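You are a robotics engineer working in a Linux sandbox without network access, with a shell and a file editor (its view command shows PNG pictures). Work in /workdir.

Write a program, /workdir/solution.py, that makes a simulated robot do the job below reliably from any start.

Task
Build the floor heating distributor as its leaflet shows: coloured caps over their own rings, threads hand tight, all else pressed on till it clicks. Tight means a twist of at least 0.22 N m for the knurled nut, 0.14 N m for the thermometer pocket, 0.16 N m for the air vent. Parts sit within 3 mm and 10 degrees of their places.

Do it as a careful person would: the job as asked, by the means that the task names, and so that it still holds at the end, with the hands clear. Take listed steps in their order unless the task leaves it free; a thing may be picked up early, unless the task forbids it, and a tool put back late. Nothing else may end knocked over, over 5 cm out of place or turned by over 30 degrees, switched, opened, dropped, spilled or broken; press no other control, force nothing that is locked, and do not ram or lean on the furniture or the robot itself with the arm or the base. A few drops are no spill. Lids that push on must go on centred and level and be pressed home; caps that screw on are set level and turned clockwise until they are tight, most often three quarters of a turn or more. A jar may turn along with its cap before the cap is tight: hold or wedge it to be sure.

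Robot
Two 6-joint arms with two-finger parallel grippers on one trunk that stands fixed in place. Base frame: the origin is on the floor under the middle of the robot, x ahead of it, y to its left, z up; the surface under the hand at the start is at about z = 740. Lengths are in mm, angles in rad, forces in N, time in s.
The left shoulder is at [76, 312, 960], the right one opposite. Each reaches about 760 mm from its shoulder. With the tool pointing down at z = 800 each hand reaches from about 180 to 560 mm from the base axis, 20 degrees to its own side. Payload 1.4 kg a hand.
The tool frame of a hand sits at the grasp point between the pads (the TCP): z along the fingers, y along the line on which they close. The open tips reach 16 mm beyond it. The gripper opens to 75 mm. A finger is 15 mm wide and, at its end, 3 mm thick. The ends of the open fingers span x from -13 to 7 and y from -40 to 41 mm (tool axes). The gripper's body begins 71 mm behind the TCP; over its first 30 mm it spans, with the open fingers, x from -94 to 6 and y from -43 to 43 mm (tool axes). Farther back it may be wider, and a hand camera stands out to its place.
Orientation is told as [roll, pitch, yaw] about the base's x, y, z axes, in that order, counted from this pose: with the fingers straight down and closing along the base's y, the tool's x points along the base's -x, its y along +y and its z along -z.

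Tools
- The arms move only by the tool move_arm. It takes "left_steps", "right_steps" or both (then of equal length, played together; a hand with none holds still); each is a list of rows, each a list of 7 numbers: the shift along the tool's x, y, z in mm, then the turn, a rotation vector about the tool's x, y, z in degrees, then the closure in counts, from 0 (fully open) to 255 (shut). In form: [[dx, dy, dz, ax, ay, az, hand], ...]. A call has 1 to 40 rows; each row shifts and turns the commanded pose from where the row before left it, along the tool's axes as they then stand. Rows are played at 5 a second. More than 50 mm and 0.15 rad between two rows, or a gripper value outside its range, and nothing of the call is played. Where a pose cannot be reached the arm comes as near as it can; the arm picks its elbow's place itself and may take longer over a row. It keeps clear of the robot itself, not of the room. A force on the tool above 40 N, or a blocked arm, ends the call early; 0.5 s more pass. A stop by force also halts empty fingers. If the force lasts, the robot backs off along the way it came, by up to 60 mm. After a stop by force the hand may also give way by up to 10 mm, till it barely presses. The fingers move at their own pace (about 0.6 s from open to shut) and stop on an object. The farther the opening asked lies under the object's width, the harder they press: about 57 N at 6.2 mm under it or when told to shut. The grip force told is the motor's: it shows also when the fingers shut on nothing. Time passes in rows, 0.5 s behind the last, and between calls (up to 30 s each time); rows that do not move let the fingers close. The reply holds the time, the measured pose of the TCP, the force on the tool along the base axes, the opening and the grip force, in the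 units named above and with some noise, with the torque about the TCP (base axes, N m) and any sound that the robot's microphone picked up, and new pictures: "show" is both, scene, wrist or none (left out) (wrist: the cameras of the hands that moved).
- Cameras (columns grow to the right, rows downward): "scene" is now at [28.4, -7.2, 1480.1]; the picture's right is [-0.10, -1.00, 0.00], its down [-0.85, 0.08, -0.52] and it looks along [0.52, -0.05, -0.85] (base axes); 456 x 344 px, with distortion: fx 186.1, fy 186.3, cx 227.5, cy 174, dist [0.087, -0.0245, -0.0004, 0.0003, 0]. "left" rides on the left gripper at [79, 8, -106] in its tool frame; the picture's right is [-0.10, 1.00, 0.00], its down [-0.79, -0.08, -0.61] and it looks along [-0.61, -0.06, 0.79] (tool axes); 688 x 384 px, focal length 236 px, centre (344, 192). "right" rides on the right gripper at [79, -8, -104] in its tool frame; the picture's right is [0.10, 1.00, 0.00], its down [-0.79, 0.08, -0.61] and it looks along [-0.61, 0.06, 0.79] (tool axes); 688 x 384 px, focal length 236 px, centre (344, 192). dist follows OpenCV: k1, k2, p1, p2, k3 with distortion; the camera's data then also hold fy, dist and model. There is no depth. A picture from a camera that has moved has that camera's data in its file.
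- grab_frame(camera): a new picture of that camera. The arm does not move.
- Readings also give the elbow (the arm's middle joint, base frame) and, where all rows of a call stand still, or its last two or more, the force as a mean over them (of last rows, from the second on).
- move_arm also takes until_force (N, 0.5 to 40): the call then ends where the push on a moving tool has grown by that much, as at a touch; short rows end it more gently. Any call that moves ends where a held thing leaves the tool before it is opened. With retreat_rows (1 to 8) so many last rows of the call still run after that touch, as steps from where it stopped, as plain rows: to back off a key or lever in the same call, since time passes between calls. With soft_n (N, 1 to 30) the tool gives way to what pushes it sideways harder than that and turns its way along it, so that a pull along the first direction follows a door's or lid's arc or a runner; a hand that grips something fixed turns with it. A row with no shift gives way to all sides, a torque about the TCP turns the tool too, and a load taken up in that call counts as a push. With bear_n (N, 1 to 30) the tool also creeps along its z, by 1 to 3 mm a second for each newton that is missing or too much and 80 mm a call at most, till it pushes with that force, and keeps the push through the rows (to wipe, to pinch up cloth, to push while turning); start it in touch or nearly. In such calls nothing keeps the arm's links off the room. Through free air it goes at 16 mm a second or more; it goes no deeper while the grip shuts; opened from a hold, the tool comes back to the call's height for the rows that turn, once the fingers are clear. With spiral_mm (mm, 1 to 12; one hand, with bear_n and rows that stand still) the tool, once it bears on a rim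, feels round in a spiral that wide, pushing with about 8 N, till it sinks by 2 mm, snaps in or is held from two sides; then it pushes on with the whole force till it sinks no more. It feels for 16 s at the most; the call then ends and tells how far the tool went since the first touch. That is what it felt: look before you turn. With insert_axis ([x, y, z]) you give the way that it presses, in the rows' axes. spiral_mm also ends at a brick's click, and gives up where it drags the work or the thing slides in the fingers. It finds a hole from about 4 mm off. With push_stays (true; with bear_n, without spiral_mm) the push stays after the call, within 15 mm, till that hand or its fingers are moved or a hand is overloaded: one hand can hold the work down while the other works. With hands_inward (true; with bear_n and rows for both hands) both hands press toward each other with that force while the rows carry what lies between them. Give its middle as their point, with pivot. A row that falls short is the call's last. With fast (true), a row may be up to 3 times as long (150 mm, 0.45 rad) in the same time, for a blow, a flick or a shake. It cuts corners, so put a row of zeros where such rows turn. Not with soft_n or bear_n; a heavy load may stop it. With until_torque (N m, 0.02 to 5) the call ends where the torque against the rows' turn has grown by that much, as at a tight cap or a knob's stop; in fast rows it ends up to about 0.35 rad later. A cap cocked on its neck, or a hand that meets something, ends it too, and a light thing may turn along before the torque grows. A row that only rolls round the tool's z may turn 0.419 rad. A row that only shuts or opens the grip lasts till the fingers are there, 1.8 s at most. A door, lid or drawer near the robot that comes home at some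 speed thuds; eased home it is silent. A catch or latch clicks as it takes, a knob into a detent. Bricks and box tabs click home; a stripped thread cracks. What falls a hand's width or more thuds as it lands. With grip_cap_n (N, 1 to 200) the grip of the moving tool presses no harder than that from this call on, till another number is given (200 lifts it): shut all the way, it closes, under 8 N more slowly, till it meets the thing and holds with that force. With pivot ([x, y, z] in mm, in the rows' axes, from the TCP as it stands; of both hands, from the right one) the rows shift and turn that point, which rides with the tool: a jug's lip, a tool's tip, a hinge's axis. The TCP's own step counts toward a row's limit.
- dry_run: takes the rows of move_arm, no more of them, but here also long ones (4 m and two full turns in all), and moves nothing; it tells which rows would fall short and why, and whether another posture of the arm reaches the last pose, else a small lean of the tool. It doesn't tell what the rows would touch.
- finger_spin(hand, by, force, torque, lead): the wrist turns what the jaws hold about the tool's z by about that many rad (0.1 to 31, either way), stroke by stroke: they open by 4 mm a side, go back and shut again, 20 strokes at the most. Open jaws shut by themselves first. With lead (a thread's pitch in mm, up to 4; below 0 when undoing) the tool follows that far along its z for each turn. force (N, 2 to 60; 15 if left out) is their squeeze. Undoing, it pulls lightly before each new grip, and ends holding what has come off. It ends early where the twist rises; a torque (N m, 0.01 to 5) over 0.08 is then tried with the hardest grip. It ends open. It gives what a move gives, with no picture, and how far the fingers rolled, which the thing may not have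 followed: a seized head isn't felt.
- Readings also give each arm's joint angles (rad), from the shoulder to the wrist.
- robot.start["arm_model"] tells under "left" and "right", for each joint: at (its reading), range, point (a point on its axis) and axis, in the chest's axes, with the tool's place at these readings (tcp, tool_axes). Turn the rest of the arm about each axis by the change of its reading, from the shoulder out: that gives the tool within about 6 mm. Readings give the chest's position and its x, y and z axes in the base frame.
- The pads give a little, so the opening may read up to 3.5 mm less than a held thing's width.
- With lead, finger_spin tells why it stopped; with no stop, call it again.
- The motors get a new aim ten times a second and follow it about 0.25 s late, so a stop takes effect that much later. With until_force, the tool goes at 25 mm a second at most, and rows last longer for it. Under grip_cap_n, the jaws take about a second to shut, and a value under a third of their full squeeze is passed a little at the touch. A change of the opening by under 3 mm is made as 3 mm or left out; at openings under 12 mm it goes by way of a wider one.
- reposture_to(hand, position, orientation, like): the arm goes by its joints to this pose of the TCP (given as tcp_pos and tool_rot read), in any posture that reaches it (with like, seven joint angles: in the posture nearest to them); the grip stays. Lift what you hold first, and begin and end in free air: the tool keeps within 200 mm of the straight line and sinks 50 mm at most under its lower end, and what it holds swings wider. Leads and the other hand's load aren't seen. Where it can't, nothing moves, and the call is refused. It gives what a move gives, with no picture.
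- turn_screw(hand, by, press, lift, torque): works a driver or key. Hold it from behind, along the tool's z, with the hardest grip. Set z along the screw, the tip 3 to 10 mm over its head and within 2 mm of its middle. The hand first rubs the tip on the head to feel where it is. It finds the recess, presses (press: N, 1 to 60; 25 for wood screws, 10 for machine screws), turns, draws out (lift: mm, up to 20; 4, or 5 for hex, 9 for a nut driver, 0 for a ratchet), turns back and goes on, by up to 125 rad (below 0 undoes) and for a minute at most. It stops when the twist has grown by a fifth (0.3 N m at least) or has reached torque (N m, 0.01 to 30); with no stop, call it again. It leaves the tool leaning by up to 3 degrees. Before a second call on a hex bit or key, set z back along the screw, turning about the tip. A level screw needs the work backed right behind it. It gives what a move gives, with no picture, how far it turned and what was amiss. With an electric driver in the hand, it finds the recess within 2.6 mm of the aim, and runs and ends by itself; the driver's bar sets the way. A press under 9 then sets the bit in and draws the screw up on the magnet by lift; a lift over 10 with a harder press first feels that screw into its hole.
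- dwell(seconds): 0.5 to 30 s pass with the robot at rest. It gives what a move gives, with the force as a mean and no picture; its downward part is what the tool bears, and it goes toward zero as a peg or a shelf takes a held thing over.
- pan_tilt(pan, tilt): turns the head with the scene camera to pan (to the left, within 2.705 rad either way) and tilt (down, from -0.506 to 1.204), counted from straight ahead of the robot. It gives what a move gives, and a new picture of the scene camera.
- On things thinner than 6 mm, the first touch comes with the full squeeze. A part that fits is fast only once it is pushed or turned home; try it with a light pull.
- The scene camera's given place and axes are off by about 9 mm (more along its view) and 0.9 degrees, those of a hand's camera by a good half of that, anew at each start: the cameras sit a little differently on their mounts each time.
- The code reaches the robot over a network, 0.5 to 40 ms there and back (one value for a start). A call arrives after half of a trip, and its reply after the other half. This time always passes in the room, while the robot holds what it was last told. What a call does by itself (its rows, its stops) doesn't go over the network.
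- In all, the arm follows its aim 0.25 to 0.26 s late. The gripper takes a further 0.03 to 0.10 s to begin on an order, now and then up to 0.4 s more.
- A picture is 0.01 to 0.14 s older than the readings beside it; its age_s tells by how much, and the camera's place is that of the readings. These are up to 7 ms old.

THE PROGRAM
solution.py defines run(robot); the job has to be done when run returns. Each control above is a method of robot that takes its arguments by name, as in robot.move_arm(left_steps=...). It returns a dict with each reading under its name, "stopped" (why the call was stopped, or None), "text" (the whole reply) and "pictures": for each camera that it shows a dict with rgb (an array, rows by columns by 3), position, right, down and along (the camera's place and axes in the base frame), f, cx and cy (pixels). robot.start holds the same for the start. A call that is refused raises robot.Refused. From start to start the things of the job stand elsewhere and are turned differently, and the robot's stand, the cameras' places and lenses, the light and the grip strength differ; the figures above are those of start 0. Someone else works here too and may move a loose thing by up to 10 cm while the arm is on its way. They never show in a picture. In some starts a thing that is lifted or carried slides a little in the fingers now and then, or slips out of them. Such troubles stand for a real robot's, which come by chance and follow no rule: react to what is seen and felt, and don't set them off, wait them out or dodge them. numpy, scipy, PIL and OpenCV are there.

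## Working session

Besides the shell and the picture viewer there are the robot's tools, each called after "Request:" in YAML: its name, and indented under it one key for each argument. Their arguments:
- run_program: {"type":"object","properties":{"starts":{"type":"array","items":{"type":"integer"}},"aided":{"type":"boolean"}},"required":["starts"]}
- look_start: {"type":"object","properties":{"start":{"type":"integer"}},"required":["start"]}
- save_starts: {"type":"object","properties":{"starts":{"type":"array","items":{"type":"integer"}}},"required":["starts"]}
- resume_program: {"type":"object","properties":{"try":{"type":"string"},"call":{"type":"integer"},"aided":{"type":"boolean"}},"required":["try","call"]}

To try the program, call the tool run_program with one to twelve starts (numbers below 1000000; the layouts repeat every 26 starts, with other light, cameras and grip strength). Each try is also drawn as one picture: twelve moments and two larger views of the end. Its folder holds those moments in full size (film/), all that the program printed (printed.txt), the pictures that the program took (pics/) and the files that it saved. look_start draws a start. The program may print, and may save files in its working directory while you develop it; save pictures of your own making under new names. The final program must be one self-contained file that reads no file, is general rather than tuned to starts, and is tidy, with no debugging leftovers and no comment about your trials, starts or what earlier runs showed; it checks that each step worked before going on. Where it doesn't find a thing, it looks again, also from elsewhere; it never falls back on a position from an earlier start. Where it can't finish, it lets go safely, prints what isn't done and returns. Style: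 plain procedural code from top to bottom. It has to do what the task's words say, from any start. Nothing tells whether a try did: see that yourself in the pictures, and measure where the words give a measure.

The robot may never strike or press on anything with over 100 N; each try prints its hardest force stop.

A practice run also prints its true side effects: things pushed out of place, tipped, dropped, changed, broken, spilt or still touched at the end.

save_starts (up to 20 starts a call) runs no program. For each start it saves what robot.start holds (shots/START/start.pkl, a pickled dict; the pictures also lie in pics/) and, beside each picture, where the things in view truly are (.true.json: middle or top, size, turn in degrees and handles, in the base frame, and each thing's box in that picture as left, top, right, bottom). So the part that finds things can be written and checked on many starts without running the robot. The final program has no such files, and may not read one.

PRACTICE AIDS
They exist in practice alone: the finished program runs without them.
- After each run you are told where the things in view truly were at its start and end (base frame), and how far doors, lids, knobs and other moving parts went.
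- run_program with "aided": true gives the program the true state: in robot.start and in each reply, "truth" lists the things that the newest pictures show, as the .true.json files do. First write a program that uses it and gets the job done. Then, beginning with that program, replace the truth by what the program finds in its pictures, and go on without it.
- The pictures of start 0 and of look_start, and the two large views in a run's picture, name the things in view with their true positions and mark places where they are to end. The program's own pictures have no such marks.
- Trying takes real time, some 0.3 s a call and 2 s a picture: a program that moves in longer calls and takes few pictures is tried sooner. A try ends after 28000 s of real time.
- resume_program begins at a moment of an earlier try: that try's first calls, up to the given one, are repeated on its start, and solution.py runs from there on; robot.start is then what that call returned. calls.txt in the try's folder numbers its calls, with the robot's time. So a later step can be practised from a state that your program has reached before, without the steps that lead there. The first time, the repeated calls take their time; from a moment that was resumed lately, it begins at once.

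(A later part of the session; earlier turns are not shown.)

```bash
cd /workdir; cat src/c_arm* src/d_see*
```

```text
# ------------------------------------------------------------------------------------ the two arms

JOINT_LOW = np.array([-2.583, -1.536, 0.035, -1.536, 0.035, -2.059])
JOINT_HIGH = np.array([3.019, 2.059, 3.054, 1.536, 3.107, 2.059])
LINK_MASS = np.array([0, 1.47, 0.98, 0.47, 0.40, 0.9])
DOWN = np.diag([-1.0, 1, -1])
WRIST = (-44, 0, -166.3)  # in the tool's axes
PLAY = np.r_[[0.6] * 3, [0.002] * 3]  # what the errors below leave unexplained
GIVE = np.array([0.0034, 0.0037, 0.004, 0.112, 0.115, 0.105])  # of each joint under a load, in rad per N m
# How far an arm may differ from its drawing: joint zeros, sag under each joint's load, its foot, its camera.
ERROR_SPREAD = np.r_[[0.04] * 6, 0.001, 0.003, 0.003, 0.01, 0.02, 0.01, 15, 15, 8, [0.02] * 3, [1.2] * 3, [0.006] * 3]


def chain(side, q):
    """The tool's pose for these joint angles, with a point and the axis of each joint."""
    points = np.array([[60, 0, 960], [80, 0, 960], [80, 0, 1224], [20, 0, 1469], [20, 0, 1543], [20, 0, 1543.0]])
    points += 300 * side * EY
    axes = np.array([-side * EZ, EY, EY, EY, -side * EX, EY])
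    R, t = np.eye(3), np.zeros(3)
    for k in range(6):
        step = spin(axes[k] * q[k])
        t, points[k], axes[k] = t + R @ (points[k] - step @ points[k]), R @ points[k] + t, R @ axes[k]
        R = R @ step
    return frame(t, R) @ frame((64, 133.7 * side, 1543), side * 90 * DEG * EX), points, axes


def joints_for(side, T):
    """The elbow-up joint angles for one or many poses of the tool, and by how much the arm is short of straight."""
    wx, wy, wz = (T[..., :3, :] @ (*WRIST, 1) - (60, 300 * side, 960)).T
    heading = np.arctan2(wy, wx)
    cos, sin = np.cos(heading), np.sin(heading)
    x, z = ((cos * a + sin * b, cos * b - sin * a, c) for a, b, c in (T[..., :3, 0].T, T[..., :3, 2].T))
    pitch = np.arctan2(z[0], z[2]) % (2 * np.pi)
    cos, sin = np.cos(pitch), np.sin(pitch)
    out, up = np.hypot(wx, wy) - 20 - 74 * sin, wz - 74 * cos
    upper, fore = 264, np.hypot(60, 245)
    cosine = (out ** 2 + up ** 2 - upper ** 2 - fore ** 2) / (2 * upper * fore)
    bend = np.arccos(np.clip(cosine, -1, 1))
    shoulder = np.arctan2(out, up) - np.arctan2(fore * np.sin(bend), upper + fore * np.cos(bend))
    elbow = bend + np.arctan2(60, 245)
    roll = np.arctan2(x[1] * (sin * z[0] + cos * z[2]) - z[1] * (sin * x[0] + cos * x[2]), cos * x[0] - sin * x[2])
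    q = [-side * heading, shoulder, elbow, pitch - shoulder - elbow, np.arccos(np.clip(-side * z[1], -1, 1)), -side * roll]
    return np.array(q).T, bend - 5 * np.maximum(cosine - 1, 0)


def joint_loads(side, q):
    """The torque of the arm's own weight about each joint, in N m."""
    T, points, axes = chain(side, q)
    centres = np.vstack([(points[:5] + points[1:]) / 2, carry(T, (-25, 0, -85))])
    lever = np.cumsum((centres * LINK_MASS[:, None])[::-1], 0)[::-1] - points * np.cumsum(LINK_MASS[::-1])[::-1, None]
    return 9.81e-3 * (lever[:, 0] * axes[:, 1] - lever[:, 1] * axes[:, 0])


def foot(arm):
    """From the robot's base frame, as this arm has it, to the distributor's frame."""
    shoulder = frame((60, 300 * arm.side, 920))
    return arm.stand @ shoulder @ nudge(arm.errors[12:18]) @ inverse(shoulder)


def true_joints(arm, q):
    return q + arm.errors[:6] + arm.errors[6:12] * joint_loads(arm.side, q)


def true_pose(arm, q):
    """Where the tool truly is when the motors read q."""
    return foot(arm) @ chain(arm.side, true_joints(arm, q))[0] @ arm.local


def motor_joints(arm, T):
    """What the motors must read for the tool to be at T, and the room left to the joints' ends."""
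    q, bend = joints_for(arm.side, inverse(foot(arm)) @ T @ inverse(arm.local))
    read = 2 * q - true_joints(arm, q)
    return read, min((np.minimum(q, read) - JOINT_LOW).min(), (JOINT_HIGH - np.maximum(q, read)).min(),
                     min(bend, bend + read[2] - q[2]) - 0.2)


def room(arm, T):
    return motor_joints(arm, T)[1]


def tool_pose(arm):
    return true_pose(arm, arm.q)


def held_pose(arm):
    return tool_pose(arm) @ arm.hold


def camera_mount(arm):
    return arm.mount @ nudge(arm.errors[18:24])


def shoulder_of(arm):
    return carry(foot(arm), (60, 300 * arm.side, 960))


def heading_to(arm, place):
    away = np.asarray(place[:2]) - shoulder_of(arm)[:2]
    return np.arctan2(away[1], away[0])


def leaning(place, heading, tilt):
    """The tool's pose with level jaws and the fingers leaning from straight down toward the heading."""
    return frame(place, spin(heading * EZ) @ spin(-tilt * EY) @ DOWN)


def new_arm(name, side):
    mount = frame((79.3, 7.6 * side, -106.3), spin((90 + 5.6 * side) * DEG * EZ) @ spin(-37.7 * DEG * EX))
    return Record(name=name, side=side, mount=mount, stand=np.eye(4), errors=np.zeros(24), local=np.eye(4),
                  sightings=[], agreed=0, command=None, parked=False, grip=0, opening=OPEN,
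                  part=None, hold=None, grasped=None, sagged=[], span=0, makeshift=False, taken_from=None)


def listen(job, reply):
    job.clicked |= any(line.startswith('heard') and ('snap' in line or 'click' in line) for line in reply['text'].splitlines())


def take_readings(job, reply):
    job.reply = reply
    listen(job, reply)
    for arm in job.arms:
        roll, pitch, yaw = reply[arm.name + '_tool_rot']
        arm.read = frame(reply[arm.name + '_tcp_pos'], spin(yaw * EZ) @ spin(pitch * EY) @ spin(roll * EX) @ DOWN)
        arm.q = joints_for(arm.side, arm.read)[0]
        arm.width = reply[arm.name + '_gripper_width']
        arm.force = np.array(reply[arm.name + '_contact_force'])
        arm.torque = np.array(reply[arm.name + '_ft_torque'])


def fit_arm(arm):
    """Finds the arm's errors from all pictures in which its camera's true pose was seen."""
    arm.local = np.eye(4)
    for _ in range(3 if len(arm.sightings) < 8 else 1):
        terms = []
        for q, seen, doubt in arm.sightings:
            T, points, axes = chain(arm.side, true_joints(arm, q))
            camera = T @ camera_mount(arm)
            R, place = camera[:3, :3], camera[:3, 3]
            by_joint = np.vstack([R.T @ np.cross(axes, place - points).T, R.T @ axes.T])
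            by_foot = np.block([[R.T, R.T @ np.cross(np.eye(3), place - (60, 300 * arm.side, 920)).T],
                                [np.zeros((3, 3)), R.T]])
            slope = np.hstack([by_joint, by_joint * joint_loads(arm.side, q), by_foot, np.eye(6)])
            miss = change(foot(arm) @ camera, seen) + slope @ arm.errors
            terms.append((slope, miss, np.linalg.inv(doubt + np.diag(PLAY ** 2))))
        trust = np.ones(len(terms))
        for _ in range(6):
            normal = np.diag(ERROR_SPREAD ** -2.0) + sum(t * J.T @ W @ J for t, (J, _, W) in zip(trust, terms))
            errors = np.linalg.solve(normal, sum(t * J.T @ W @ e for t, (J, e, W) in zip(trust, terms)))
            trust = np.array([1 / (1 + (e - J @ errors) @ W @ (e - J @ errors) / 12) for J, e, W in terms])
        arm.errors = errors
    slope, miss, weight = terms[-1]
    mount = camera_mount(arm)
    arm.local = mount @ nudge(PLAY ** 2 * (weight @ (miss - slope @ errors))) @ inverse(mount)


# -------------------------------------------------------------------------------------------- rows

class Trouble(Exception):
    """A step did not go as it should."""


def play(job, arm, aims, rest=1, expected=(), **options):
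    """Commands the joint angles one after another and then rests some rows; a plain number among them is a new opening.

    Tells why the arm was stopped, if that was for one of the expected reasons."""
    poses, grips = [arm.command], []
    for aim in aims:
        arm.grip = arm.grip if np.ndim(aim) else int(np.clip(round(255 * (1 - aim / OPEN)), 0, 255))
        poses += straight(poses[-1], chain(arm.side, aim)[0], 48, 0.148) if np.ndim(aim) else poses[-1:]
        grips += [arm.grip] * (len(poses) - 1 - len(grips))
    poses, grips = poses + poses[-1:] * rest, grips + [arm.grip] * rest
    steps = [change(a, b) for a, b in zip(poses, poses[1:])]
    rows = [[*step[:3].round(4).tolist(), *(step[3:] / DEG).round(5).tolist(), grip] for step, grip in zip(steps, grips)]
    for first in range(0, len(rows), 40):
        last = min(first + 40, len(rows))
        try:
            take_readings(job, job.robot.move_arm(**{arm.name + '_steps': rows[first:last]}, **options))
        except job.robot.Refused as refusal:
            raise Trouble(f'a move was refused: {refusal}') from None
        arm.command, arm.grip = poses[last], grips[last - 1]
        stop = job.reply['stopped'] or ('out of reach' in job.reply['text'] and 'a pose was out of reach')
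        if stop:
            arm.command = arm.read
            if not any(word in stop for word in expected):
                raise Trouble(stop)
            return stop
    if arm.part is not None and arm.grip == 255 and arm.width < 0.5 * arm.span:
        raise Trouble('the part has left the fingers')
    return None


def aim_of(arm):
    return joints_for(arm.side, arm.command)[0]


def straight(A, B, pace, turn=0.13):
    """Poses along the straight way from A to B, pace mm apart at the most."""
    step = change(A, B)
    n = int(max(1, np.ceil(length(step[:3]) / pace), np.ceil(length(step[3:]) / min(turn, pace / 150))))
    return [A @ nudge(step * k / n) for k in range(1, n + 1)]


def swing(arm, q0, q1, pace):
    """Joint angles along the way from q0 to q1 by the joints, with a gentle start and end."""
    ends = [chain(arm.side, q0 + (q1 - q0) * k / 8)[0] for k in range(9)]
    steps = np.array([change(a, b) for a, b in zip(ends, ends[1:])])
    n = int(np.ceil(8 * max(length(steps[:, :3]).max() / pace, length(steps[:, 3:]).max() / 0.125, 0.1)))
    return [q0 + (q1 - q0) * k / n for k in np.r_[0.5:n, n]]


def line(arm, A, B, pace):
    return [motor_joints(arm, T)[0] for T in straight(A, B, pace)]


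def glide(job, arm, goal, pace=10, **options):
    """Moves the tool in a straight line."""
    return play(job, arm, line(arm, true_pose(arm, aim_of(arm)), goal, pace), **options)


def sweep(job, arm, q):
    """Moves the arm by its joints."""
    arm.local, arm.parked = np.eye(4), False
    play(job, arm, swing(arm, aim_of(arm), q, 40))


def levers(arm, q, point):
    """The torque on each joint, in N m, for each newton along x, y and z at the point."""
    _, points, axes = chain(arm.side, true_joints(arm, q))
    return np.cross(axes @ foot(arm)[:3, :3].T, point - carry(foot(arm), points)) / 1000


def pushing(arm, T, point, force):
    """The command at which the soft joints hold the tool at T while it pushes down at the point with this force.

    Where that is too much for the wrist, the push is slanted to relieve it."""
    q = motor_joints(arm, T)[0]
    lever = levers(arm, q, point)
    relief = max(abs(lever[3, 2]) * force - 3.0, 0) * np.sign(lever[3, 2]) / (lever[3, :2] @ lever[3, :2])
    return q + GIVE * (lever @ np.r_[relief * lever[3, :2], -force])


# ------------------------------------------------------------------- fitting solids to picture edges

BLOOM = 0.25  # by how many pixels a thing's rim may seem grown or shrunk


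def lab_of(rgb):
    return cv2.cvtColor(rgb.astype(np.float32) / 255, cv2.COLOR_RGB2Lab)


def slopes_of(rgb):
    smooth = cv2.GaussianBlur(lab_of(rgb), (0, 0), 0.7) * np.float32([1, 1.5, 1.5])
    return cv2.Scharr(smooth, -1, 1, 0) / 32, cv2.Scharr(smooth, -1, 0, 1) / 32


def new_view(picture):
    return Record(rgb=picture['rgb'], focal=np.array([picture['f'], picture.get('fy', picture['f'])]),
                  centre=np.array([picture['cx'], picture['cy']]) - 0.5, dist=picture.get('dist'),
                  slopes=slopes_of(picture['rgb']), masked=np.zeros(picture['rgb'].shape[:2], bool))


def project(view, points):
    """Pixels of points given in the camera's axes."""
    flat = points[..., :2] / np.maximum(points[..., 2:], 1.0)
    if view.dist is not None:
        r2 = np.minimum((flat ** 2).sum(-1, keepdims=True), 4)
        flat = flat * (1 + view.dist[0] * r2 + view.dist[1] * r2 * r2)
    return flat * view.focal + view.centre


def in_sight(view, points):
    """Which points, given in the camera's axes, lie in the free part of the picture."""
    uv = project(view, points)
    ok = (points[:, 2] > 25) & (uv > 2).all(1) & (uv < np.array(view.masked.shape[::-1]) - 3).all(1)
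    ok[ok] = ~view.masked[tuple(uv[ok, ::-1].round().astype(int).T)]
    return ok


def sample(image, uv):
    uv = np.atleast_3d(uv.T).T.astype(np.float32) if uv.ndim == 2 else uv.astype(np.float32)
    return cv2.remap(image, uv[..., 0], uv[..., 1], cv2.INTER_CUBIC, borderMode=cv2.BORDER_CONSTANT)


def cover(view, pieces, T, grow=0):
    """The pixels that the pieces cover; T leads from their axes to the camera's."""
    mask = np.zeros(view.masked.shape, np.uint8)
    for _, low, high in pieces:
        corners = carry(T, np.vstack([low, high]))
        if corners[:, 2].max() > 25:
            uv = np.clip(project(view, corners), -3000, 3000)
            cv2.fillConvexPoly(mask, cv2.convexHull((uv * 8).round().astype(np.int32)), 1, shift=3)
    if grow:
        mask = cv2.dilate(mask, cv2.getStructuringElement(cv2.MORPH_ELLIPSE, (2 * grow + 1,) * 2))
    return mask > 0


def outline(view, T, shape, others, spacing):
    """Samples of the shape's visible edges; others are (shape, pose in the camera's axes) that may hide them."""
    eye = inverse(T)[:3, 3]
    facing = (shape.faces * (eye - shape.ends.mean(1))[:, None]).sum(2) > 0
    rim = facing[:, 0] != facing[:, 1]
    edge = np.flatnonzero((rim | (facing.all(1) & shape.sharp)) & ((shape.stuff != 'bore') | facing[:, 0]))
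    ends = carry(T, shape.ends[edge])
    full = length(ends[:, 1] - ends[:, 0]) * view.focal[0] / np.maximum(ends[:, :, 2].mean(1), 60)
    seen = length(np.diff(project(view, ends), axis=1)[:, 0])
    run = np.r_[0, np.cumsum(np.where(ends[:, :, 2].min(1) > 30, np.minimum(seen, 3 * full), full))] / spacing
    at = np.arange(0.5, run[-1])
    k = np.searchsorted(run, at) - 1
    edge = edge[k]
    along = shape.ends[edge, 1] - shape.ends[edge, 0]
    points = shape.ends[edge, 0] + along * ((at - run[k]) / (run[k + 1] - run[k]))[:, None]
    ok = ~hidden(shape, points, eye)
    whole = max(ok.sum(), 1)
    ok &= in_sight(view, carry(T, points))
    for other, pose in others:
        back = inverse(pose)
        ok[ok] = ~hidden(other, carry(back @ T, points[ok]), back[:3, 3], -0.3)
    edge, along, points = edge[ok], along[ok], points[ok]
    uv = project(view, carry(T, points))
    normal = unit((project(view, carry(T, points + 0.2 * unit(along))) - uv)[:, ::-1] * (1, -1))
    outward = project(view, carry(T, points + 0.2 * shape.faces[edge].sum(1))) - uv
    normal *= np.where((normal * outward).sum(1) < 0, -1, 1)[:, None]
    return Record(points=points, uv=uv, normal=normal, stuff=shape.stuff[edge], rim=rim[edge], shown=ok.sum() / whole)


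def edge_strength(along, across):
    return np.clip(along - 1.5 * across - 0.4, 0, None) / (along + 3)


def edge_maps(view):
    """How much the picture's edges stand out, for eight directions."""
    gx, gy = view.slopes
    maps = []
    for a in np.arange(8) * np.pi / 8:
        cos, sin = np.float32(np.cos(a)), np.float32(np.sin(a))
        strength = cv2.GaussianBlur(edge_strength(length(gx * cos + gy * sin), length(gy * cos - gx * sin)), (0, 0), 1.2)
        maps.append((strength - cv2.blur(strength, (15, 15))) * ~view.masked)
    return np.array(maps)


def directions(normal):
    return (np.arctan2(normal[:, 1], normal[:, 0]) / (np.pi / 8)).round().astype(int) % 8


def crossings(view, uv, normal, reach):
    """The picture's edges that are met along each normal: their offsets and strengths."""
    steps = np.arange(-reach, reach + 0.1, 0.5)
    gx, gy = (sample(slope, uv[:, None] + steps[None, :, None] * normal[:, None]) for slope in view.slopes)
    nx, ny = normal[:, 0, None, None], normal[:, 1, None, None]
    along, across = length(gx * nx + gy * ny), length(gy * nx - gx * ny)
    before, here, after = along[:, :-2], along[:, 1:-1], along[:, 2:]
    peak = (here > before) & (here >= after)
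    offset = steps[1:-1] + peak * 0.25 * (before - after) / np.minimum(before - 2 * here + after, -1e-6)
    return offset, peak * edge_strength(here, across[:, 1:-1])


def settle(sights, spread, blurs):
    """Draws outlines onto the pictures' edges.

    Each sight is (view, A, B, edges): A @ nudge(x) @ B leads from the shape's axes to the camera's, and
    edges(view, T) gives its outline.  Tells x, the share of the outlines that met an edge, and x's precision."""
    x, prior = np.zeros(7), np.diag(np.r_[spread, BLOOM] ** -2.0)
    for blur in blurs:
        terms = []
        for view, A, B, edges in sights:
            o = edges(view, A @ nudge(x) @ B)
            if len(o.uv) >= 6:
                slope = [((project(view, carry(A @ nudge(x[:6] + d) @ B, o.points)) - o.uv) * o.normal).sum(1) / d.sum()
                         for d in np.diag([0.1] * 3 + [0.001] * 3)]
                terms.append((np.array([*slope, o.rim]).T, *crossings(view, o.uv, o.normal, 3 * blur + 1)))
        if not terms:
            return x[:6], 0.0, np.zeros((6, 6))
        slope, offset, strength = (np.vstack(column) for column in zip(*terms))
        x[6], step = 0, np.zeros(7)
        for _ in range(6):
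            miss = offset - (slope @ step)[:, None]
            weight = strength * np.exp(-0.5 * (miss / blur) ** 2)
            total = weight.sum(1) + 1e-9
            trust = total / (total + 0.1) / max(blur, 1)
            precision = slope.T @ (slope * trust[:, None])
            pull = slope.T @ (trust * (weight * miss).sum(1) / total) - prior @ (x + step)
            step += np.linalg.solve(precision + prior, pull)
        x = x + step
    return x[:6], weight.max(1).mean(), precision[:6, :6]


# ------------------------------------------------------------------------------------- calibration

def finger_edges(view, T):
    """The outline of the open fingers: the near edge of each back and the far edge of each pad."""
    z, near, far, thick = FINGER.T
    wires = [(np.c_[near, OPEN / 2 + thick, z], 1), (np.c_[far, np.full(6, OPEN / 2), z][:5], -1)]
    points, normal = [], []
    for wire, outward in wires:
        for side in (1, -1):
            for a, b in zip(wire * (1, side, 1), wire[1:] * (1, side, 1)):
                (ua, va), (ub, vb) = project(view, carry(T, [a, b]))
                points += list(np.linspace(a, b, 9)[:-1] + (b - a) / 16)
                normal += [unit([vb - va, ua - ub]) * outward * side] * 8
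    return Record(points=np.array(points), uv=project(view, carry(T, points)), normal=np.array(normal), rim=np.zeros(len(points)))


def fit_mount(arm, pictures):
    """Finds where the camera sits from how it sees the open fingers, the one dark thing in all pictures."""
    light = np.percentile([p['rgb'].max(2) for p in pictures], 80, axis=0).astype(np.uint8)
    view = new_view(dict(pictures[0], rgb=np.dstack([light] * 3)))
    light = cv2.GaussianBlur(np.log(light + np.float32(20)), (0, 0), 1.5)
    to_camera = inverse(arm.mount)
    o = finger_edges(view, to_camera)
    shifts = np.stack(np.meshgrid(*[np.arange(-22, 23, 2.0)] * 3), -1).reshape(-1, 3)
    uv = project(view, carry(to_camera, o.points) + shifts[:, None])
    contrast = sample(light, uv + 3 * o.normal) - sample(light, uv - 3 * o.normal)
    to_camera = shifted(to_camera, shifts[contrast.mean(1).argmax()])
    x, fit, _ = settle([(view, np.eye(4), to_camera, finger_edges)], [5] * 3 + [0.003] * 3, (3, 2, 1.2, 0.8, 0.8))
    if fit > 0.4:
        arm.mount = inverse(nudge(x) @ to_camera)
    return fit > 0.4


def find_stand(picture):
    """The robot's base frame in the distributor's frame, from the green board in the scene picture."""
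    view = new_view(picture)
    axes = np.array([picture['right'], picture['down'], picture['along']]).T
    cell, x0, y0 = 5.0, 200.0, -900.0
    x, y = np.meshgrid(np.arange(x0, 1150, cell), np.arange(y0, 900, cell), indexing='ij')
    ground = np.stack([x, y, np.full(x.shape, 749.0)], -1)
    lab = sample(lab_of(view.rgb), project(view, (ground - picture['position']) @ axes))
    green = cv2.GaussianBlur(np.clip(-lab[..., 1] - 0.15 * lab[..., 2], -6, 6), (0, 0), 1)
    best = (-np.inf,)
    for yaw in np.arange(-15, 16) * DEG:
        i, j = np.meshgrid(np.arange(-70, 71), np.arange(-120, 121), indexing='ij')
        u, v = cell * (i * np.cos(yaw) + j * np.sin(yaw)), cell * (j * np.cos(yaw) - i * np.sin(yaw))
        outside = np.maximum.reduce([BOARD[0] - u, u - BOARD[1], BOARD[2] - v, v - BOARD[3]])
        pattern = -np.tanh(outside / 8) * np.exp(-(outside / 40) ** 2) * np.clip((120 - u) / 40, 0, 1)
        score = cv2.filter2D(green, -1, pattern.astype(np.float32), borderType=cv2.BORDER_CONSTANT)
        i, j = np.unravel_index(score.argmax(), score.shape)
        best = max(best, (score[i, j], x0 + cell * i, y0 + cell * j, yaw))
    return inverse(frame((best[1], best[2], 749), best[3] * EZ))


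def search_fixture(view, camera, reach=36):
    """The likeliest poses of the camera near a rough one, by sliding the fixture's outline over the picture."""
    maps = [np.pad(strength, reach + 50) for strength in edge_maps(view)]
    o = outline(view, inverse(camera), FIXTURE, (), 6)
    bins = directions(o.normal)
    size, found = 2 * reach + 1, []
    for roll in np.arange(-6, 6.1, 1.5) * DEG:
        for ahead in (-24, -12, 0, 12, 24):
            tried = camera @ nudge([0, 0, ahead, 0, 0, roll])
            uv = np.clip(project(view, carry(inverse(tried), o.points)).round().astype(int) + 50,
                         0, np.array(view.masked.shape[::-1]) + 99)
            score = sum((maps[k][v:v + size, u:u + size] for k, (u, v) in zip(bins, uv)), np.zeros((size, size), np.float32))
            v, u = np.unravel_index(score.argmax(), score.shape)
            found.append((score.max(), tried @ nudge([0, 0, 0, (v - reach) / 290, (reach - u) / 290, 0])))
    return [pose for _, pose in sorted(found, key=lambda item: -item[0])[:4]]


def locate_camera(job, arm, view):
    """Corrects the arm's errors by the fixture's edges in this view; tells whether they were seen."""
    camera = true_pose(arm, view.q) @ camera_mount(arm)
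    others = [(part.kind.shape, inverse(camera) @ part.pose) for part in job.parts if part.pose is not None]
    others += [(arm.part.kind.shape, inverse(camera_mount(arm)) @ arm.hold)] if arm.part else []
    edges = partial(outline, shape=FIXTURE, others=others, spacing=3)
    if len(edges(view, inverse(camera)).uv) < 60:
        return False
    start, fit = camera, 0
    if arm.agreed >= 3:
        x, fit, precision = settle([(view, np.eye(4), inverse(camera), edges)], [2] * 3 + [0.007] * 3, (2.5, 1.5, 1, 0.8))
    if fit < 0.28 and arm.part is None:
        fits = [(*settle([(view, np.eye(4), inverse(start), edges)], [15] * 3 + [0.05] * 3, (5, 3, 2, 1.2, 0.8, 0.8)), start)
                for start in search_fixture(view, camera)]
        x, fit, precision, start = max(fits, key=lambda item: item[1])
    view.fit = fit  #DBG
    seen = start @ inverse(nudge(x)) if fit else camera
    near = length(change(camera, seen)[:3]) < 7
    if fit < (0.22 if near and arm.agreed >= 3 else 0.3):
        return False
    arm.agreed += near
    doubt = np.linalg.inv(precision / 4 + np.diag([30.0 ** -2] * 3 + [0.1 ** -2] * 3))
    arm.sightings.append((view.q, seen, doubt))
    fit_arm(arm)
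    return True


def hand_view(arm, picture, q, width):
    view = new_view(picture)
    view.q, view.masked = q, cover(view, gripper(width), inverse(arm.mount), 3)
    return view


def shoot(job, arm):
    reply = job.robot.grab_frame(camera=arm.name)
    listen(job, reply)
    return reply['pictures'][arm.name], arm.q, arm.width


def place_view(job, arm, view):
    """Gives the view its camera's true pose and its shade of grey."""
    view.camera, view.slopes = true_pose(arm, view.q) @ camera_mount(arm), None
    view.grey = job.grey = grey_of(view, job.grey)
    return view


def look(job, arm):
    view = hand_view(arm, *shoot(job, arm))
    locate_camera(job, arm, view)  #FIN
    located = locate_camera(job, arm, view)  #DBG
    dbg(job, 'look', arm=arm.name, located=located, fit=getattr(view, 'fit', 0), tool=tool_pose(arm), mount=camera_mount(arm), width=arm.width)  #DBG
    return place_view(job, arm, view)
```

```bash
cd /workdir; cat src/i_skills* 
```

```text
# ------------------------------------------------------------------------ taking and setting down

def close_on(job, arm, tool, width):
    """Comes down with open jaws to this pose of the tool and shuts them on something of this width."""
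    aim = steer(job, arm, tool, (14, 5, 0))
    if length((tool_pose(arm) - tool)[:3, 3]) > 1.5 and not held_up(arm, tool):
        glide(job, arm, aim)
    dbg(job, 'close_on', miss=change(tool, tool_pose(arm)), tool=tool, force=arm.force)  #DBG
    if held_up(arm, tool) or length((tool_pose(arm) - tool)[:3, 3]) > 5:
        raise Trouble('the fingers are held up')
    play(job, arm, [0])
    check_grip(arm, width)


def check_grip(arm, width):
    if abs(arm.width + 1.2 - width) > 4:
        raise Trouble(f'the jaws closed to {arm.width:.0f} mm on a part of {width:.0f} mm')


def approach(job, plan):
    """Brings a hand over the part and looks at it, till the best grasp lies right below; tells that grasp."""
    grasp = choose_grasp(job, plan)
    for looks in range(5):
        if grasp.cost == np.inf:
            raise Trouble('the part cannot be taken')
        arm = grasp.arm
        dbg(job, 'grasp', kind=plan.part.kind.name, arm=arm.name, cost=grasp.cost, awkward=grasp.awkward, makeshift=grasp.makeshift, tool=grasp.tool, width=grasp.width, pose=plan.part.pose)  #DBG
        reach(job, arm, raised(grasp.tool, HOVER), grasp.opening)
        if looks < 4:
            see_again(job, arm, plan.part)
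            grasp = choose_grasp(job, plan, near=grasp)
        if grasp.cost < np.inf and grasp.arm is arm and abs(grasp.opening - arm.width) < 3:
            step = change(tool_pose(arm), raised(grasp.tool, HOVER))
            if length(step[:3]) < 11 and length(step[3:]) < 0.22:
                break
    return grasp


def take(job, plan):
    """Picks the part up from where it lies."""
    part, grasp = plan.part, approach(job, plan)
    arm = grasp.arm
    arm.opening = grasp.opening
    part.failed.append(grasp.tool)
    try:
        glide(job, arm, raised(grasp.tool, HOVER - 8), rest=0)
        close_on(job, arm, grasp.tool, grasp.width)
    except Trouble as trouble:
        raise trouble if len(part.failed) % 3 else not_there(job, part)
    miss = change(grasp.tool, tool_pose(arm))
    arm.hold = arm.grasped = nudge(-miss * (1, 0, 1, 0, 1, 0)) @ inverse(grasp.tool) @ part.pose
    arm.part, arm.span, arm.makeshift, arm.sagged = part, grasp.width, grasp.makeshift, []
    arm.taken_from, part.arm, part.pose = (tool_pose(arm), part.pose), arm, None
    rise(job, arm)
    part.failed.pop()
    see_hold(job, arm, look(job, arm), (0, 15, 30, -15) if part.kind.name == 'pocket' else (0,))


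def let_go(job, arm, pose=None):
    """Opens the jaws and lifts the hand; a part that it held stays in this pose."""
    if arm.part:
        arm.part.arm, arm.part.pose, arm.part = None, pose, None
    play(job, arm, [arm.opening])
    rise(job, arm)


def set_down(job, arm, tool, pose):
    """Lets go of the held part with the tool in one pose, so that it rests in the other, unless it has slid on the way."""
    part, kind = arm.part, arm.part.kind
    dbg(job, 'set_down', kind=kind.name, tool=tool, pose=pose)  #DBG
    reach(job, arm, raised(tool, HOVER - 12))
    if not see_hold(job, arm, look(job, arm)):
        floor, lowest = (carry(T, kind.corners)[:, 2].min() for T in (pose, tool @ arm.hold))
        glide(job, arm, raised(steer(job, arm, raised(tool, max(floor - lowest, 0)), (10, 3)), -1), pace=2)
        let_go(job, arm, shifted(pose, (middle(kind, held_pose(arm)) - middle(kind, pose)) * (1, 1, 0)))
        part.known = not arm.makeshift
        see_again(job, arm, part)


# --------------------------------------------------------------------------------- filling a seat

# Where a part feels for its way in, one after another: mm beyond the seat's axis as the hand sees it, and to the left.
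AIMS = ((0, 0), (0, 0), (1.6, 0), (-1.7, 0), (0, 1.2), (0, -1.2), (3.2, 0), (-3.4, 0), (1.6, 1.2), (1.6, -1.2))


def axis_of(job, view, seat):
    """Where the seat's mouth is seen: on the part that bears it, if there is one."""
    mouth = np.r_[seat.pose[:2, 3], seat.mouth]
    bases = [other.part for other in job.seats if other.done and other.pose[1, 3] == seat.pose[1, 3]][:1]
    for base in bases:
        mark, pose = seen_at(job, [view], base.kind, base.seat.pose, (0.4, 0.4, 1, 0.008, 0.008, 0.2), base)
        dbg(job, 'axis_of', kind=base.kind.name, mark=mark, pose=pose)  #DBG
        if mark > LIKELY:
            return np.r_[carry(pose @ inverse(base.seat.pose), mouth)[:2], seat.mouth]
    return mouth


def feel_down(job, arm, seat, aim):
    """Lowers the held part from its seat's mouth, where aim has the tool, as long as it follows; tells whether it went in."""
    stop = seat.pose[2, 3] + seat.loose
    for height in np.maximum(np.arange(seat.mouth - 6, stop - 7, -6), stop - 2):
        glide(job, arm, raised(aim, height - seat.mouth), pace=2)
        x, y, z = held_pose(arm)[:3, 3] - (*seat.pose[:2, 3], 0)
        dbg(job, 'feel', height=height, foot=np.array([x, y, z]), force=arm.force)  #DBG
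        if z > height + 3.6 or np.hypot(x, y) > 4:
            break
    return z < seat.mouth - 2.8 and np.hypot(x, y) < 4


def wriggle(job, arm, seat):
    """Works a part that has begun to go in down to its stop; tells whether it got there."""
    pose = held_pose(arm)
    tool = frame((*seat.pose[:2, 3], pose[2, 3]), spin(np.cross(pose[:3, 2], EZ)) @ pose[:3, :3]) @ inverse(arm.hold)
    stop, pad = seat.pose[2, 3] + seat.loose, carry(tool, PADS[0][0])
    turns = [T for T in (turned(tool, seat.pose[:3, 3], a * DEG * EZ) for a in (0, 4, 0, -4, 0, 0)) if room(arm, T) > 0]
    play(job, arm, [q for T in turns for q in [pushing(arm, T, pad, 6)] * 2])
    glide(job, arm, raised(tool, stop - 1 - pose[2, 3]), pace=5)
    dbg(job, 'wriggle', was=pose[:3, 3], foot=held_pose(arm)[:3, 3])  #DBG
    return held_pose(arm)[2, 3] < stop + 2.5


def put_in(job, arm, seat, pose):
    """Brings the held part to its seat and feels for the way in; tells whether it is in."""
    def tool_at(place):
        return frame(place, pose[:3, :3]) @ inverse(arm.hold)

    dbg(job, 'put_in', kind=seat.kind.name, arm=arm.name, tool=tool_at(pose[:3, 3]))  #DBG
    reach(job, arm, tool_at((*pose[:2, 3], seat.clear + 12)))
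    job.clicked, seat.fast, seat.presses, seat.turned = False, False, 0, 0
    for along, across in AIMS:
        view = look(job, arm)
        if see_hold(job, arm, view):
            return False
        tool, mouth, foot_point = tool_pose(arm), axis_of(job, view, seat), arm.hold[:3, 3]
        away = np.r_[unit(tool[:2, 2] - tool[:2, 0]), 0]
        along += 4 * (0.55 + tool[2, 0])  # a leaning hand is pushed ahead as the part touches
        if seat.clear > seat.mouth and held_pose(arm)[2, 3] > seat.clear:
            steer(job, arm, tool_at(mouth), (seat.clear - seat.mouth + 4,), foot_point)
        aim = steer(job, arm, tool_at(mouth + along * away + across * np.cross(EZ, away)), (8, 4.5, 2.5), foot_point)
        dbg(job, 'aimed', along=along, across=across, mouth=mouth, foot=held_pose(arm)[:3, 3])  #DBG
        if feel_down(job, arm, seat, aim):
            if held_pose(arm)[2, 3] < seat.pose[2, 3] + seat.loose + 1 or wriggle(job, arm, seat) or seat.clicks:
                return True
        glide(job, arm, raised(aim, 4), pace=4, rest=0)
        glide(job, arm, raised(tool_at(mouth), seat.clear - seat.mouth + 12))
    arm.makeshift = True
    raise Trouble('the part does not go in')


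def push(job, arm, tool, point, forces):
    """Pushes down with one force after another till something clicks; tells whether the part gave way."""
    free = motor_joints(arm, tool)[0]
    for force in forces:
        aim, backlash = pushing(arm, tool, point, force), np.clip(arm.q - free, -0.04, 0.04) * (1, 1, 1, 0, 0, 0)
        stop = play(job, arm, swing(arm, aim_of(arm), aim + backlash * (force > 10), 14), rest=2, expected=('blocked', 'force'))
        dbg(job, 'push', force=force, read=arm.force, moved=(tool_pose(arm) - tool)[:3, 3], lag=(aim_of(arm) - arm.q) / DEG, off=(arm.q - free) / DEG, stop=stop, clicked=job.clicked)  #DBG
        gave_way = length(arm.q - free) > 0.02 + 0.6 * length(aim - free)
        if stop or gave_way or job.clicked or arm.force[2] > 36:
            break
    return gave_way


def press_home(job, arm, seat, tool):
    """Presses the gripped part on till it clicks, lets go and looks at it.

    Where pressing brings no click time and again, a light pull tells whether the part is fast already."""
    point = np.r_[seat.pose[:2, 3], carry(tool, PADS[0][0])[2]]
    eased = raised(tool, min(seat.pose[2, 3] + seat.loose - (tool @ arm.hold)[2, 3], 0))
    seat.presses += 1
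    gave_way = push(job, arm, tool, point, (5, 10, 15, 19, 23, 27, 31, 35, 39, 43) if seat.clicks else (6,))
    play(job, arm, swing(arm, aim_of(arm), motor_joints(arm, eased)[0], 18))
    if not gave_way and not job.clicked:
        seat.fast |= not seat.clicks or seat.presses >= 3 and not push(job, arm, tool, point, (-5,))
    let_go(job, arm, seat.pose)
    seat.fast, job.clicked = seat.fast or job.clicked, False
    seat.done = check_seat(job, arm, seat) < 3 and seat.fast


def check_seat(job, arm, seat):
    """Looks at the part in its seat; tells how far it stands above its place."""
    part = seat.part
    for views in (lambda: [look(job, arm)], lambda: inspect(job, middle(part.kind, seat.pose), 2)):
        views = views()
        fits = [seen_at(job, views, part.kind, raised(seat.pose, by), (1, 1, 2, 0.02, 0.02, 0.3), part) for by in (0, 4.5) if views]
        mark, pose = max(fits, key=lambda fit: fit[0], default=(0, None))
        dbg(job, 'check_seat', kind=part.kind.name, mark=mark, off=None if pose is None else change(seat.pose, pose))  #DBG
        if mark > LIKELY - 0.1:
            return pose[2, 3] - seat.pose[2, 3]
    lose(job, part, seat.pose[:3, 3])
    raise Trouble('the part is not in its seat')


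def deliver(job, arm, plan):
    """Puts the held part into its seat if it is held well for that, and else down where it can be taken better."""
    seat, part = plan.seat, plan.part
    cost, pose = (np.inf, None) if arm.makeshift else choose_seating(arm, plan)
    if cost > DIRECT and plan.spots is None:
        add_detours(job, plan)
    other_cost, *place = (np.inf,) if plan.spots is None else choose_place(arm, plan)
    dbg(job, 'deliver', seat=cost, place=other_cost)  #DBG
    if other_cost < cost:
        plan.lying[length(plan.spots[:, :2] - place[1][:2, 3]) < 40] += 0.5
        set_down(job, arm, *place)
    elif cost == np.inf:
        set_down(job, arm, *arm.taken_from)
    elif put_in(job, arm, seat, pose):
        part.seat, seat.part = seat, part
        if seat.twist:
            let_go(job, arm, raised(seat.pose, seat.loose))
            check_seat(job, arm, seat)
        else:
            press_home(job, arm, seat, frame((*seat.pose[:2, 3], held_pose(arm)[2, 3]), pose[:3, :3]) @ inverse(arm.hold))


def grip_in_seat(job, arm, seat, tool, width, opening):
    arm.opening = opening
    reach(job, arm, raised(tool, HOVER - 10), opening)
    check_seat(job, arm, seat)
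    reach(job, arm, raised(tool, HOVER - 10))
    close_on(job, arm, tool, width)


def press_again(job, seat):
    """Takes a new and steep hold of a part that sits in its seat, and presses it home."""
    holds, heights, offers = holds_of(seat.kind), height_map(job, (seat.part,)), []
    for arm in job.arms:
        k, tools, cost = seatings(arm, heights, seat, holds.tool, holds.width, holds.opening)
        offers += [(c + holds.cost[j] + 2 * (1 + T[2, 2]), arm, j, T) for c, j, T in zip(cost, k, tools) if c < np.inf]
    if not offers:
        raise Trouble('the seat is out of reach')
    _, arm, k, tool = min(offers, key=lambda offer: offer[0])
    grip_in_seat(job, arm, seat, raised(tool, seat.loose), holds.width[k], holds.opening[k])
    arm.hold = inverse(tool) @ seat.pose
    press_home(job, arm, seat, raised(tool, seat.loose))


# ---------------------------------------------------------------------------------------- threads

RESERVE = 10 * DEG  # of a stroke, for the last twist


def choose_stroke(job, seat):
    """The arm and hold that turn the part farthest at a time: the tool's pose at no turn, and the stroke's ends."""
    holds, heights, best = holds_of(seat.kind), height_map(job, (seat.part,)), Record(gain=-np.inf)
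    turns = np.arange(-110, 111, 5) * DEG
    spun = seat.pose @ np.array([frame(turn=a * EZ) for a in turns])
    upright = (holds.tool[:, 2, 2] < -0.25) & (holds.tool[:, 2, 0] <= 0) & (abs(holds.tool[:, 2, 1]) < 0.01)
    for arm, k in product(job.arms, np.flatnonzero(upright)):
        cost = awkwardness(arm, heights, spun @ holds.tool[k], holds.width[k], holds.opening[k], 10)
        for steps in range(32, 4, -1):
            worst = np.lib.stride_tricks.sliding_window_view(cost, steps + 1).max(1)
            stroke = steps * 5 * DEG - RESERVE
            flats = 60 * DEG if seat.kind.name == 'pocket' and stroke > 59 * DEG else 0
            stroke = flats * int(stroke / flats + 0.01) if flats else stroke
            gain = np.log(stroke) - worst.min() - holds.cost[k] + 0.3 * bool(flats)
            if gain > best.gain:
                start = turns[worst.argmin() + steps]
                best = Record(gain=gain, arm=arm, tool=seat.pose @ holds.tool[k], width=holds.width[k], opening=holds.opening[k],
                              start=start, end=start - stroke, flats=flats)
    if best.gain == -np.inf:
        raise Trouble('the seat is out of reach')
    return best


def turn_of(arm):
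    """How far the tool, with level jaws, is turned about the upright."""
    jaw = tool_pose(arm)[:3, 1]
    return np.arctan2(-jaw[0], jaw[1])


def twist_on(arm, seat):
    """The torque with which the part in the seat resists a clockwise turn."""
    lever = (tool_pose(arm) - seat.pose)[:3, 3] @ foot(arm)[:3, :3]
    return arm.torque[2] + np.cross(lever, arm.force)[2] / 1000


def screw_in(job, seat):
    """Turns the part in the seat clockwise, stroke by stroke, till it is tight."""
    stroke, axis = choose_stroke(job, seat), seat.pose[:3, 3]
    arm, point = stroke.arm, carry(stroke.tool, PADS[0][0])
    dbg(job, 'stroke', arm=arm.name, start=stroke.start / DEG, end=stroke.end / DEG, tool=stroke.tool, gain=stroke.gain)  #DBG

    def arc(a, b, pace, force=0):
        turns = np.linspace(a, b, int(np.ceil(abs(b - a) / (pace * DEG) + 0.01)) + 1)[1:]
        return [pushing(arm, turned(stroke.tool, axis, turn * EZ), np.r_[axis[:2], point[2]], force) for turn in turns]

    def is_tight():
        """Twists on by degrees; tells whether the part then resists with a good deal more than what is asked."""
        start, twists = turn_of(arm), []
        for turn in start - RESERVE * np.array([0.06, 0.12, 0.18, 0.26, 0.36, 0.5, 0.65, 0.8, 1]):
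            play(job, arm, arc(turn, turn, 8), rest=2)
            twists.append(twist_on(arm, seat))
            if twists[-1] > seat.twist + 0.15:
                break
        dbg(job, 'tight', twists=np.round(twists, 2), turned=(start - turn_of(arm)) / DEG)  #DBG
        play(job, arm, arc(turn_of(arm), turn_of(arm), 8), rest=0)
        return twists[-1] > seat.twist + 0.15 or np.median(twists[-3:]) > seat.twist + 0.08

    grip_in_seat(job, arm, seat, turned(stroke.tool, axis, (stroke.start + stroke.end) / 2 * EZ), stroke.width, stroke.opening)
    tight = False
    for _ in range(int(1800 * DEG / (stroke.start - stroke.end)) + 3):
        start = turn_of(arm)
        slow = np.clip(start - (960 * DEG - seat.turned), stroke.end, start)
        turns = arc(start, slow, 8, 2) + arc(slow, stroke.end, 2.5, 2)
        stop = play(job, arm, turns, rest=0, expected=('torque',), until_torque=0.25)
        seat.turned += start - turn_of(arm)
        dbg(job, 'turned', total=seat.turned / DEG, twist=twist_on(arm, seat), stop=bool(stop), width=arm.width, pad=carry(tool_pose(arm), PADS[0][0]), force=arm.force)  #DBG
        tight = (stop or twist_on(arm, seat) > seat.twist) and is_tight()
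        if tight:
            break
        here, start = turn_of(arm), stroke.start
        if stroke.flats:
            start = here + stroke.flats * np.floor((start + 4 * DEG - here) / stroke.flats)
        back = arc(here, start, 8)
        play(job, arm, [*arc(here, here, 8), arm.opening, *back, back[-1], 0], rest=0)
        check_grip(arm, stroke.width)
    let_go(job, arm)
    seat.done = check_seat(job, arm, seat) < 2.2 and tight
```

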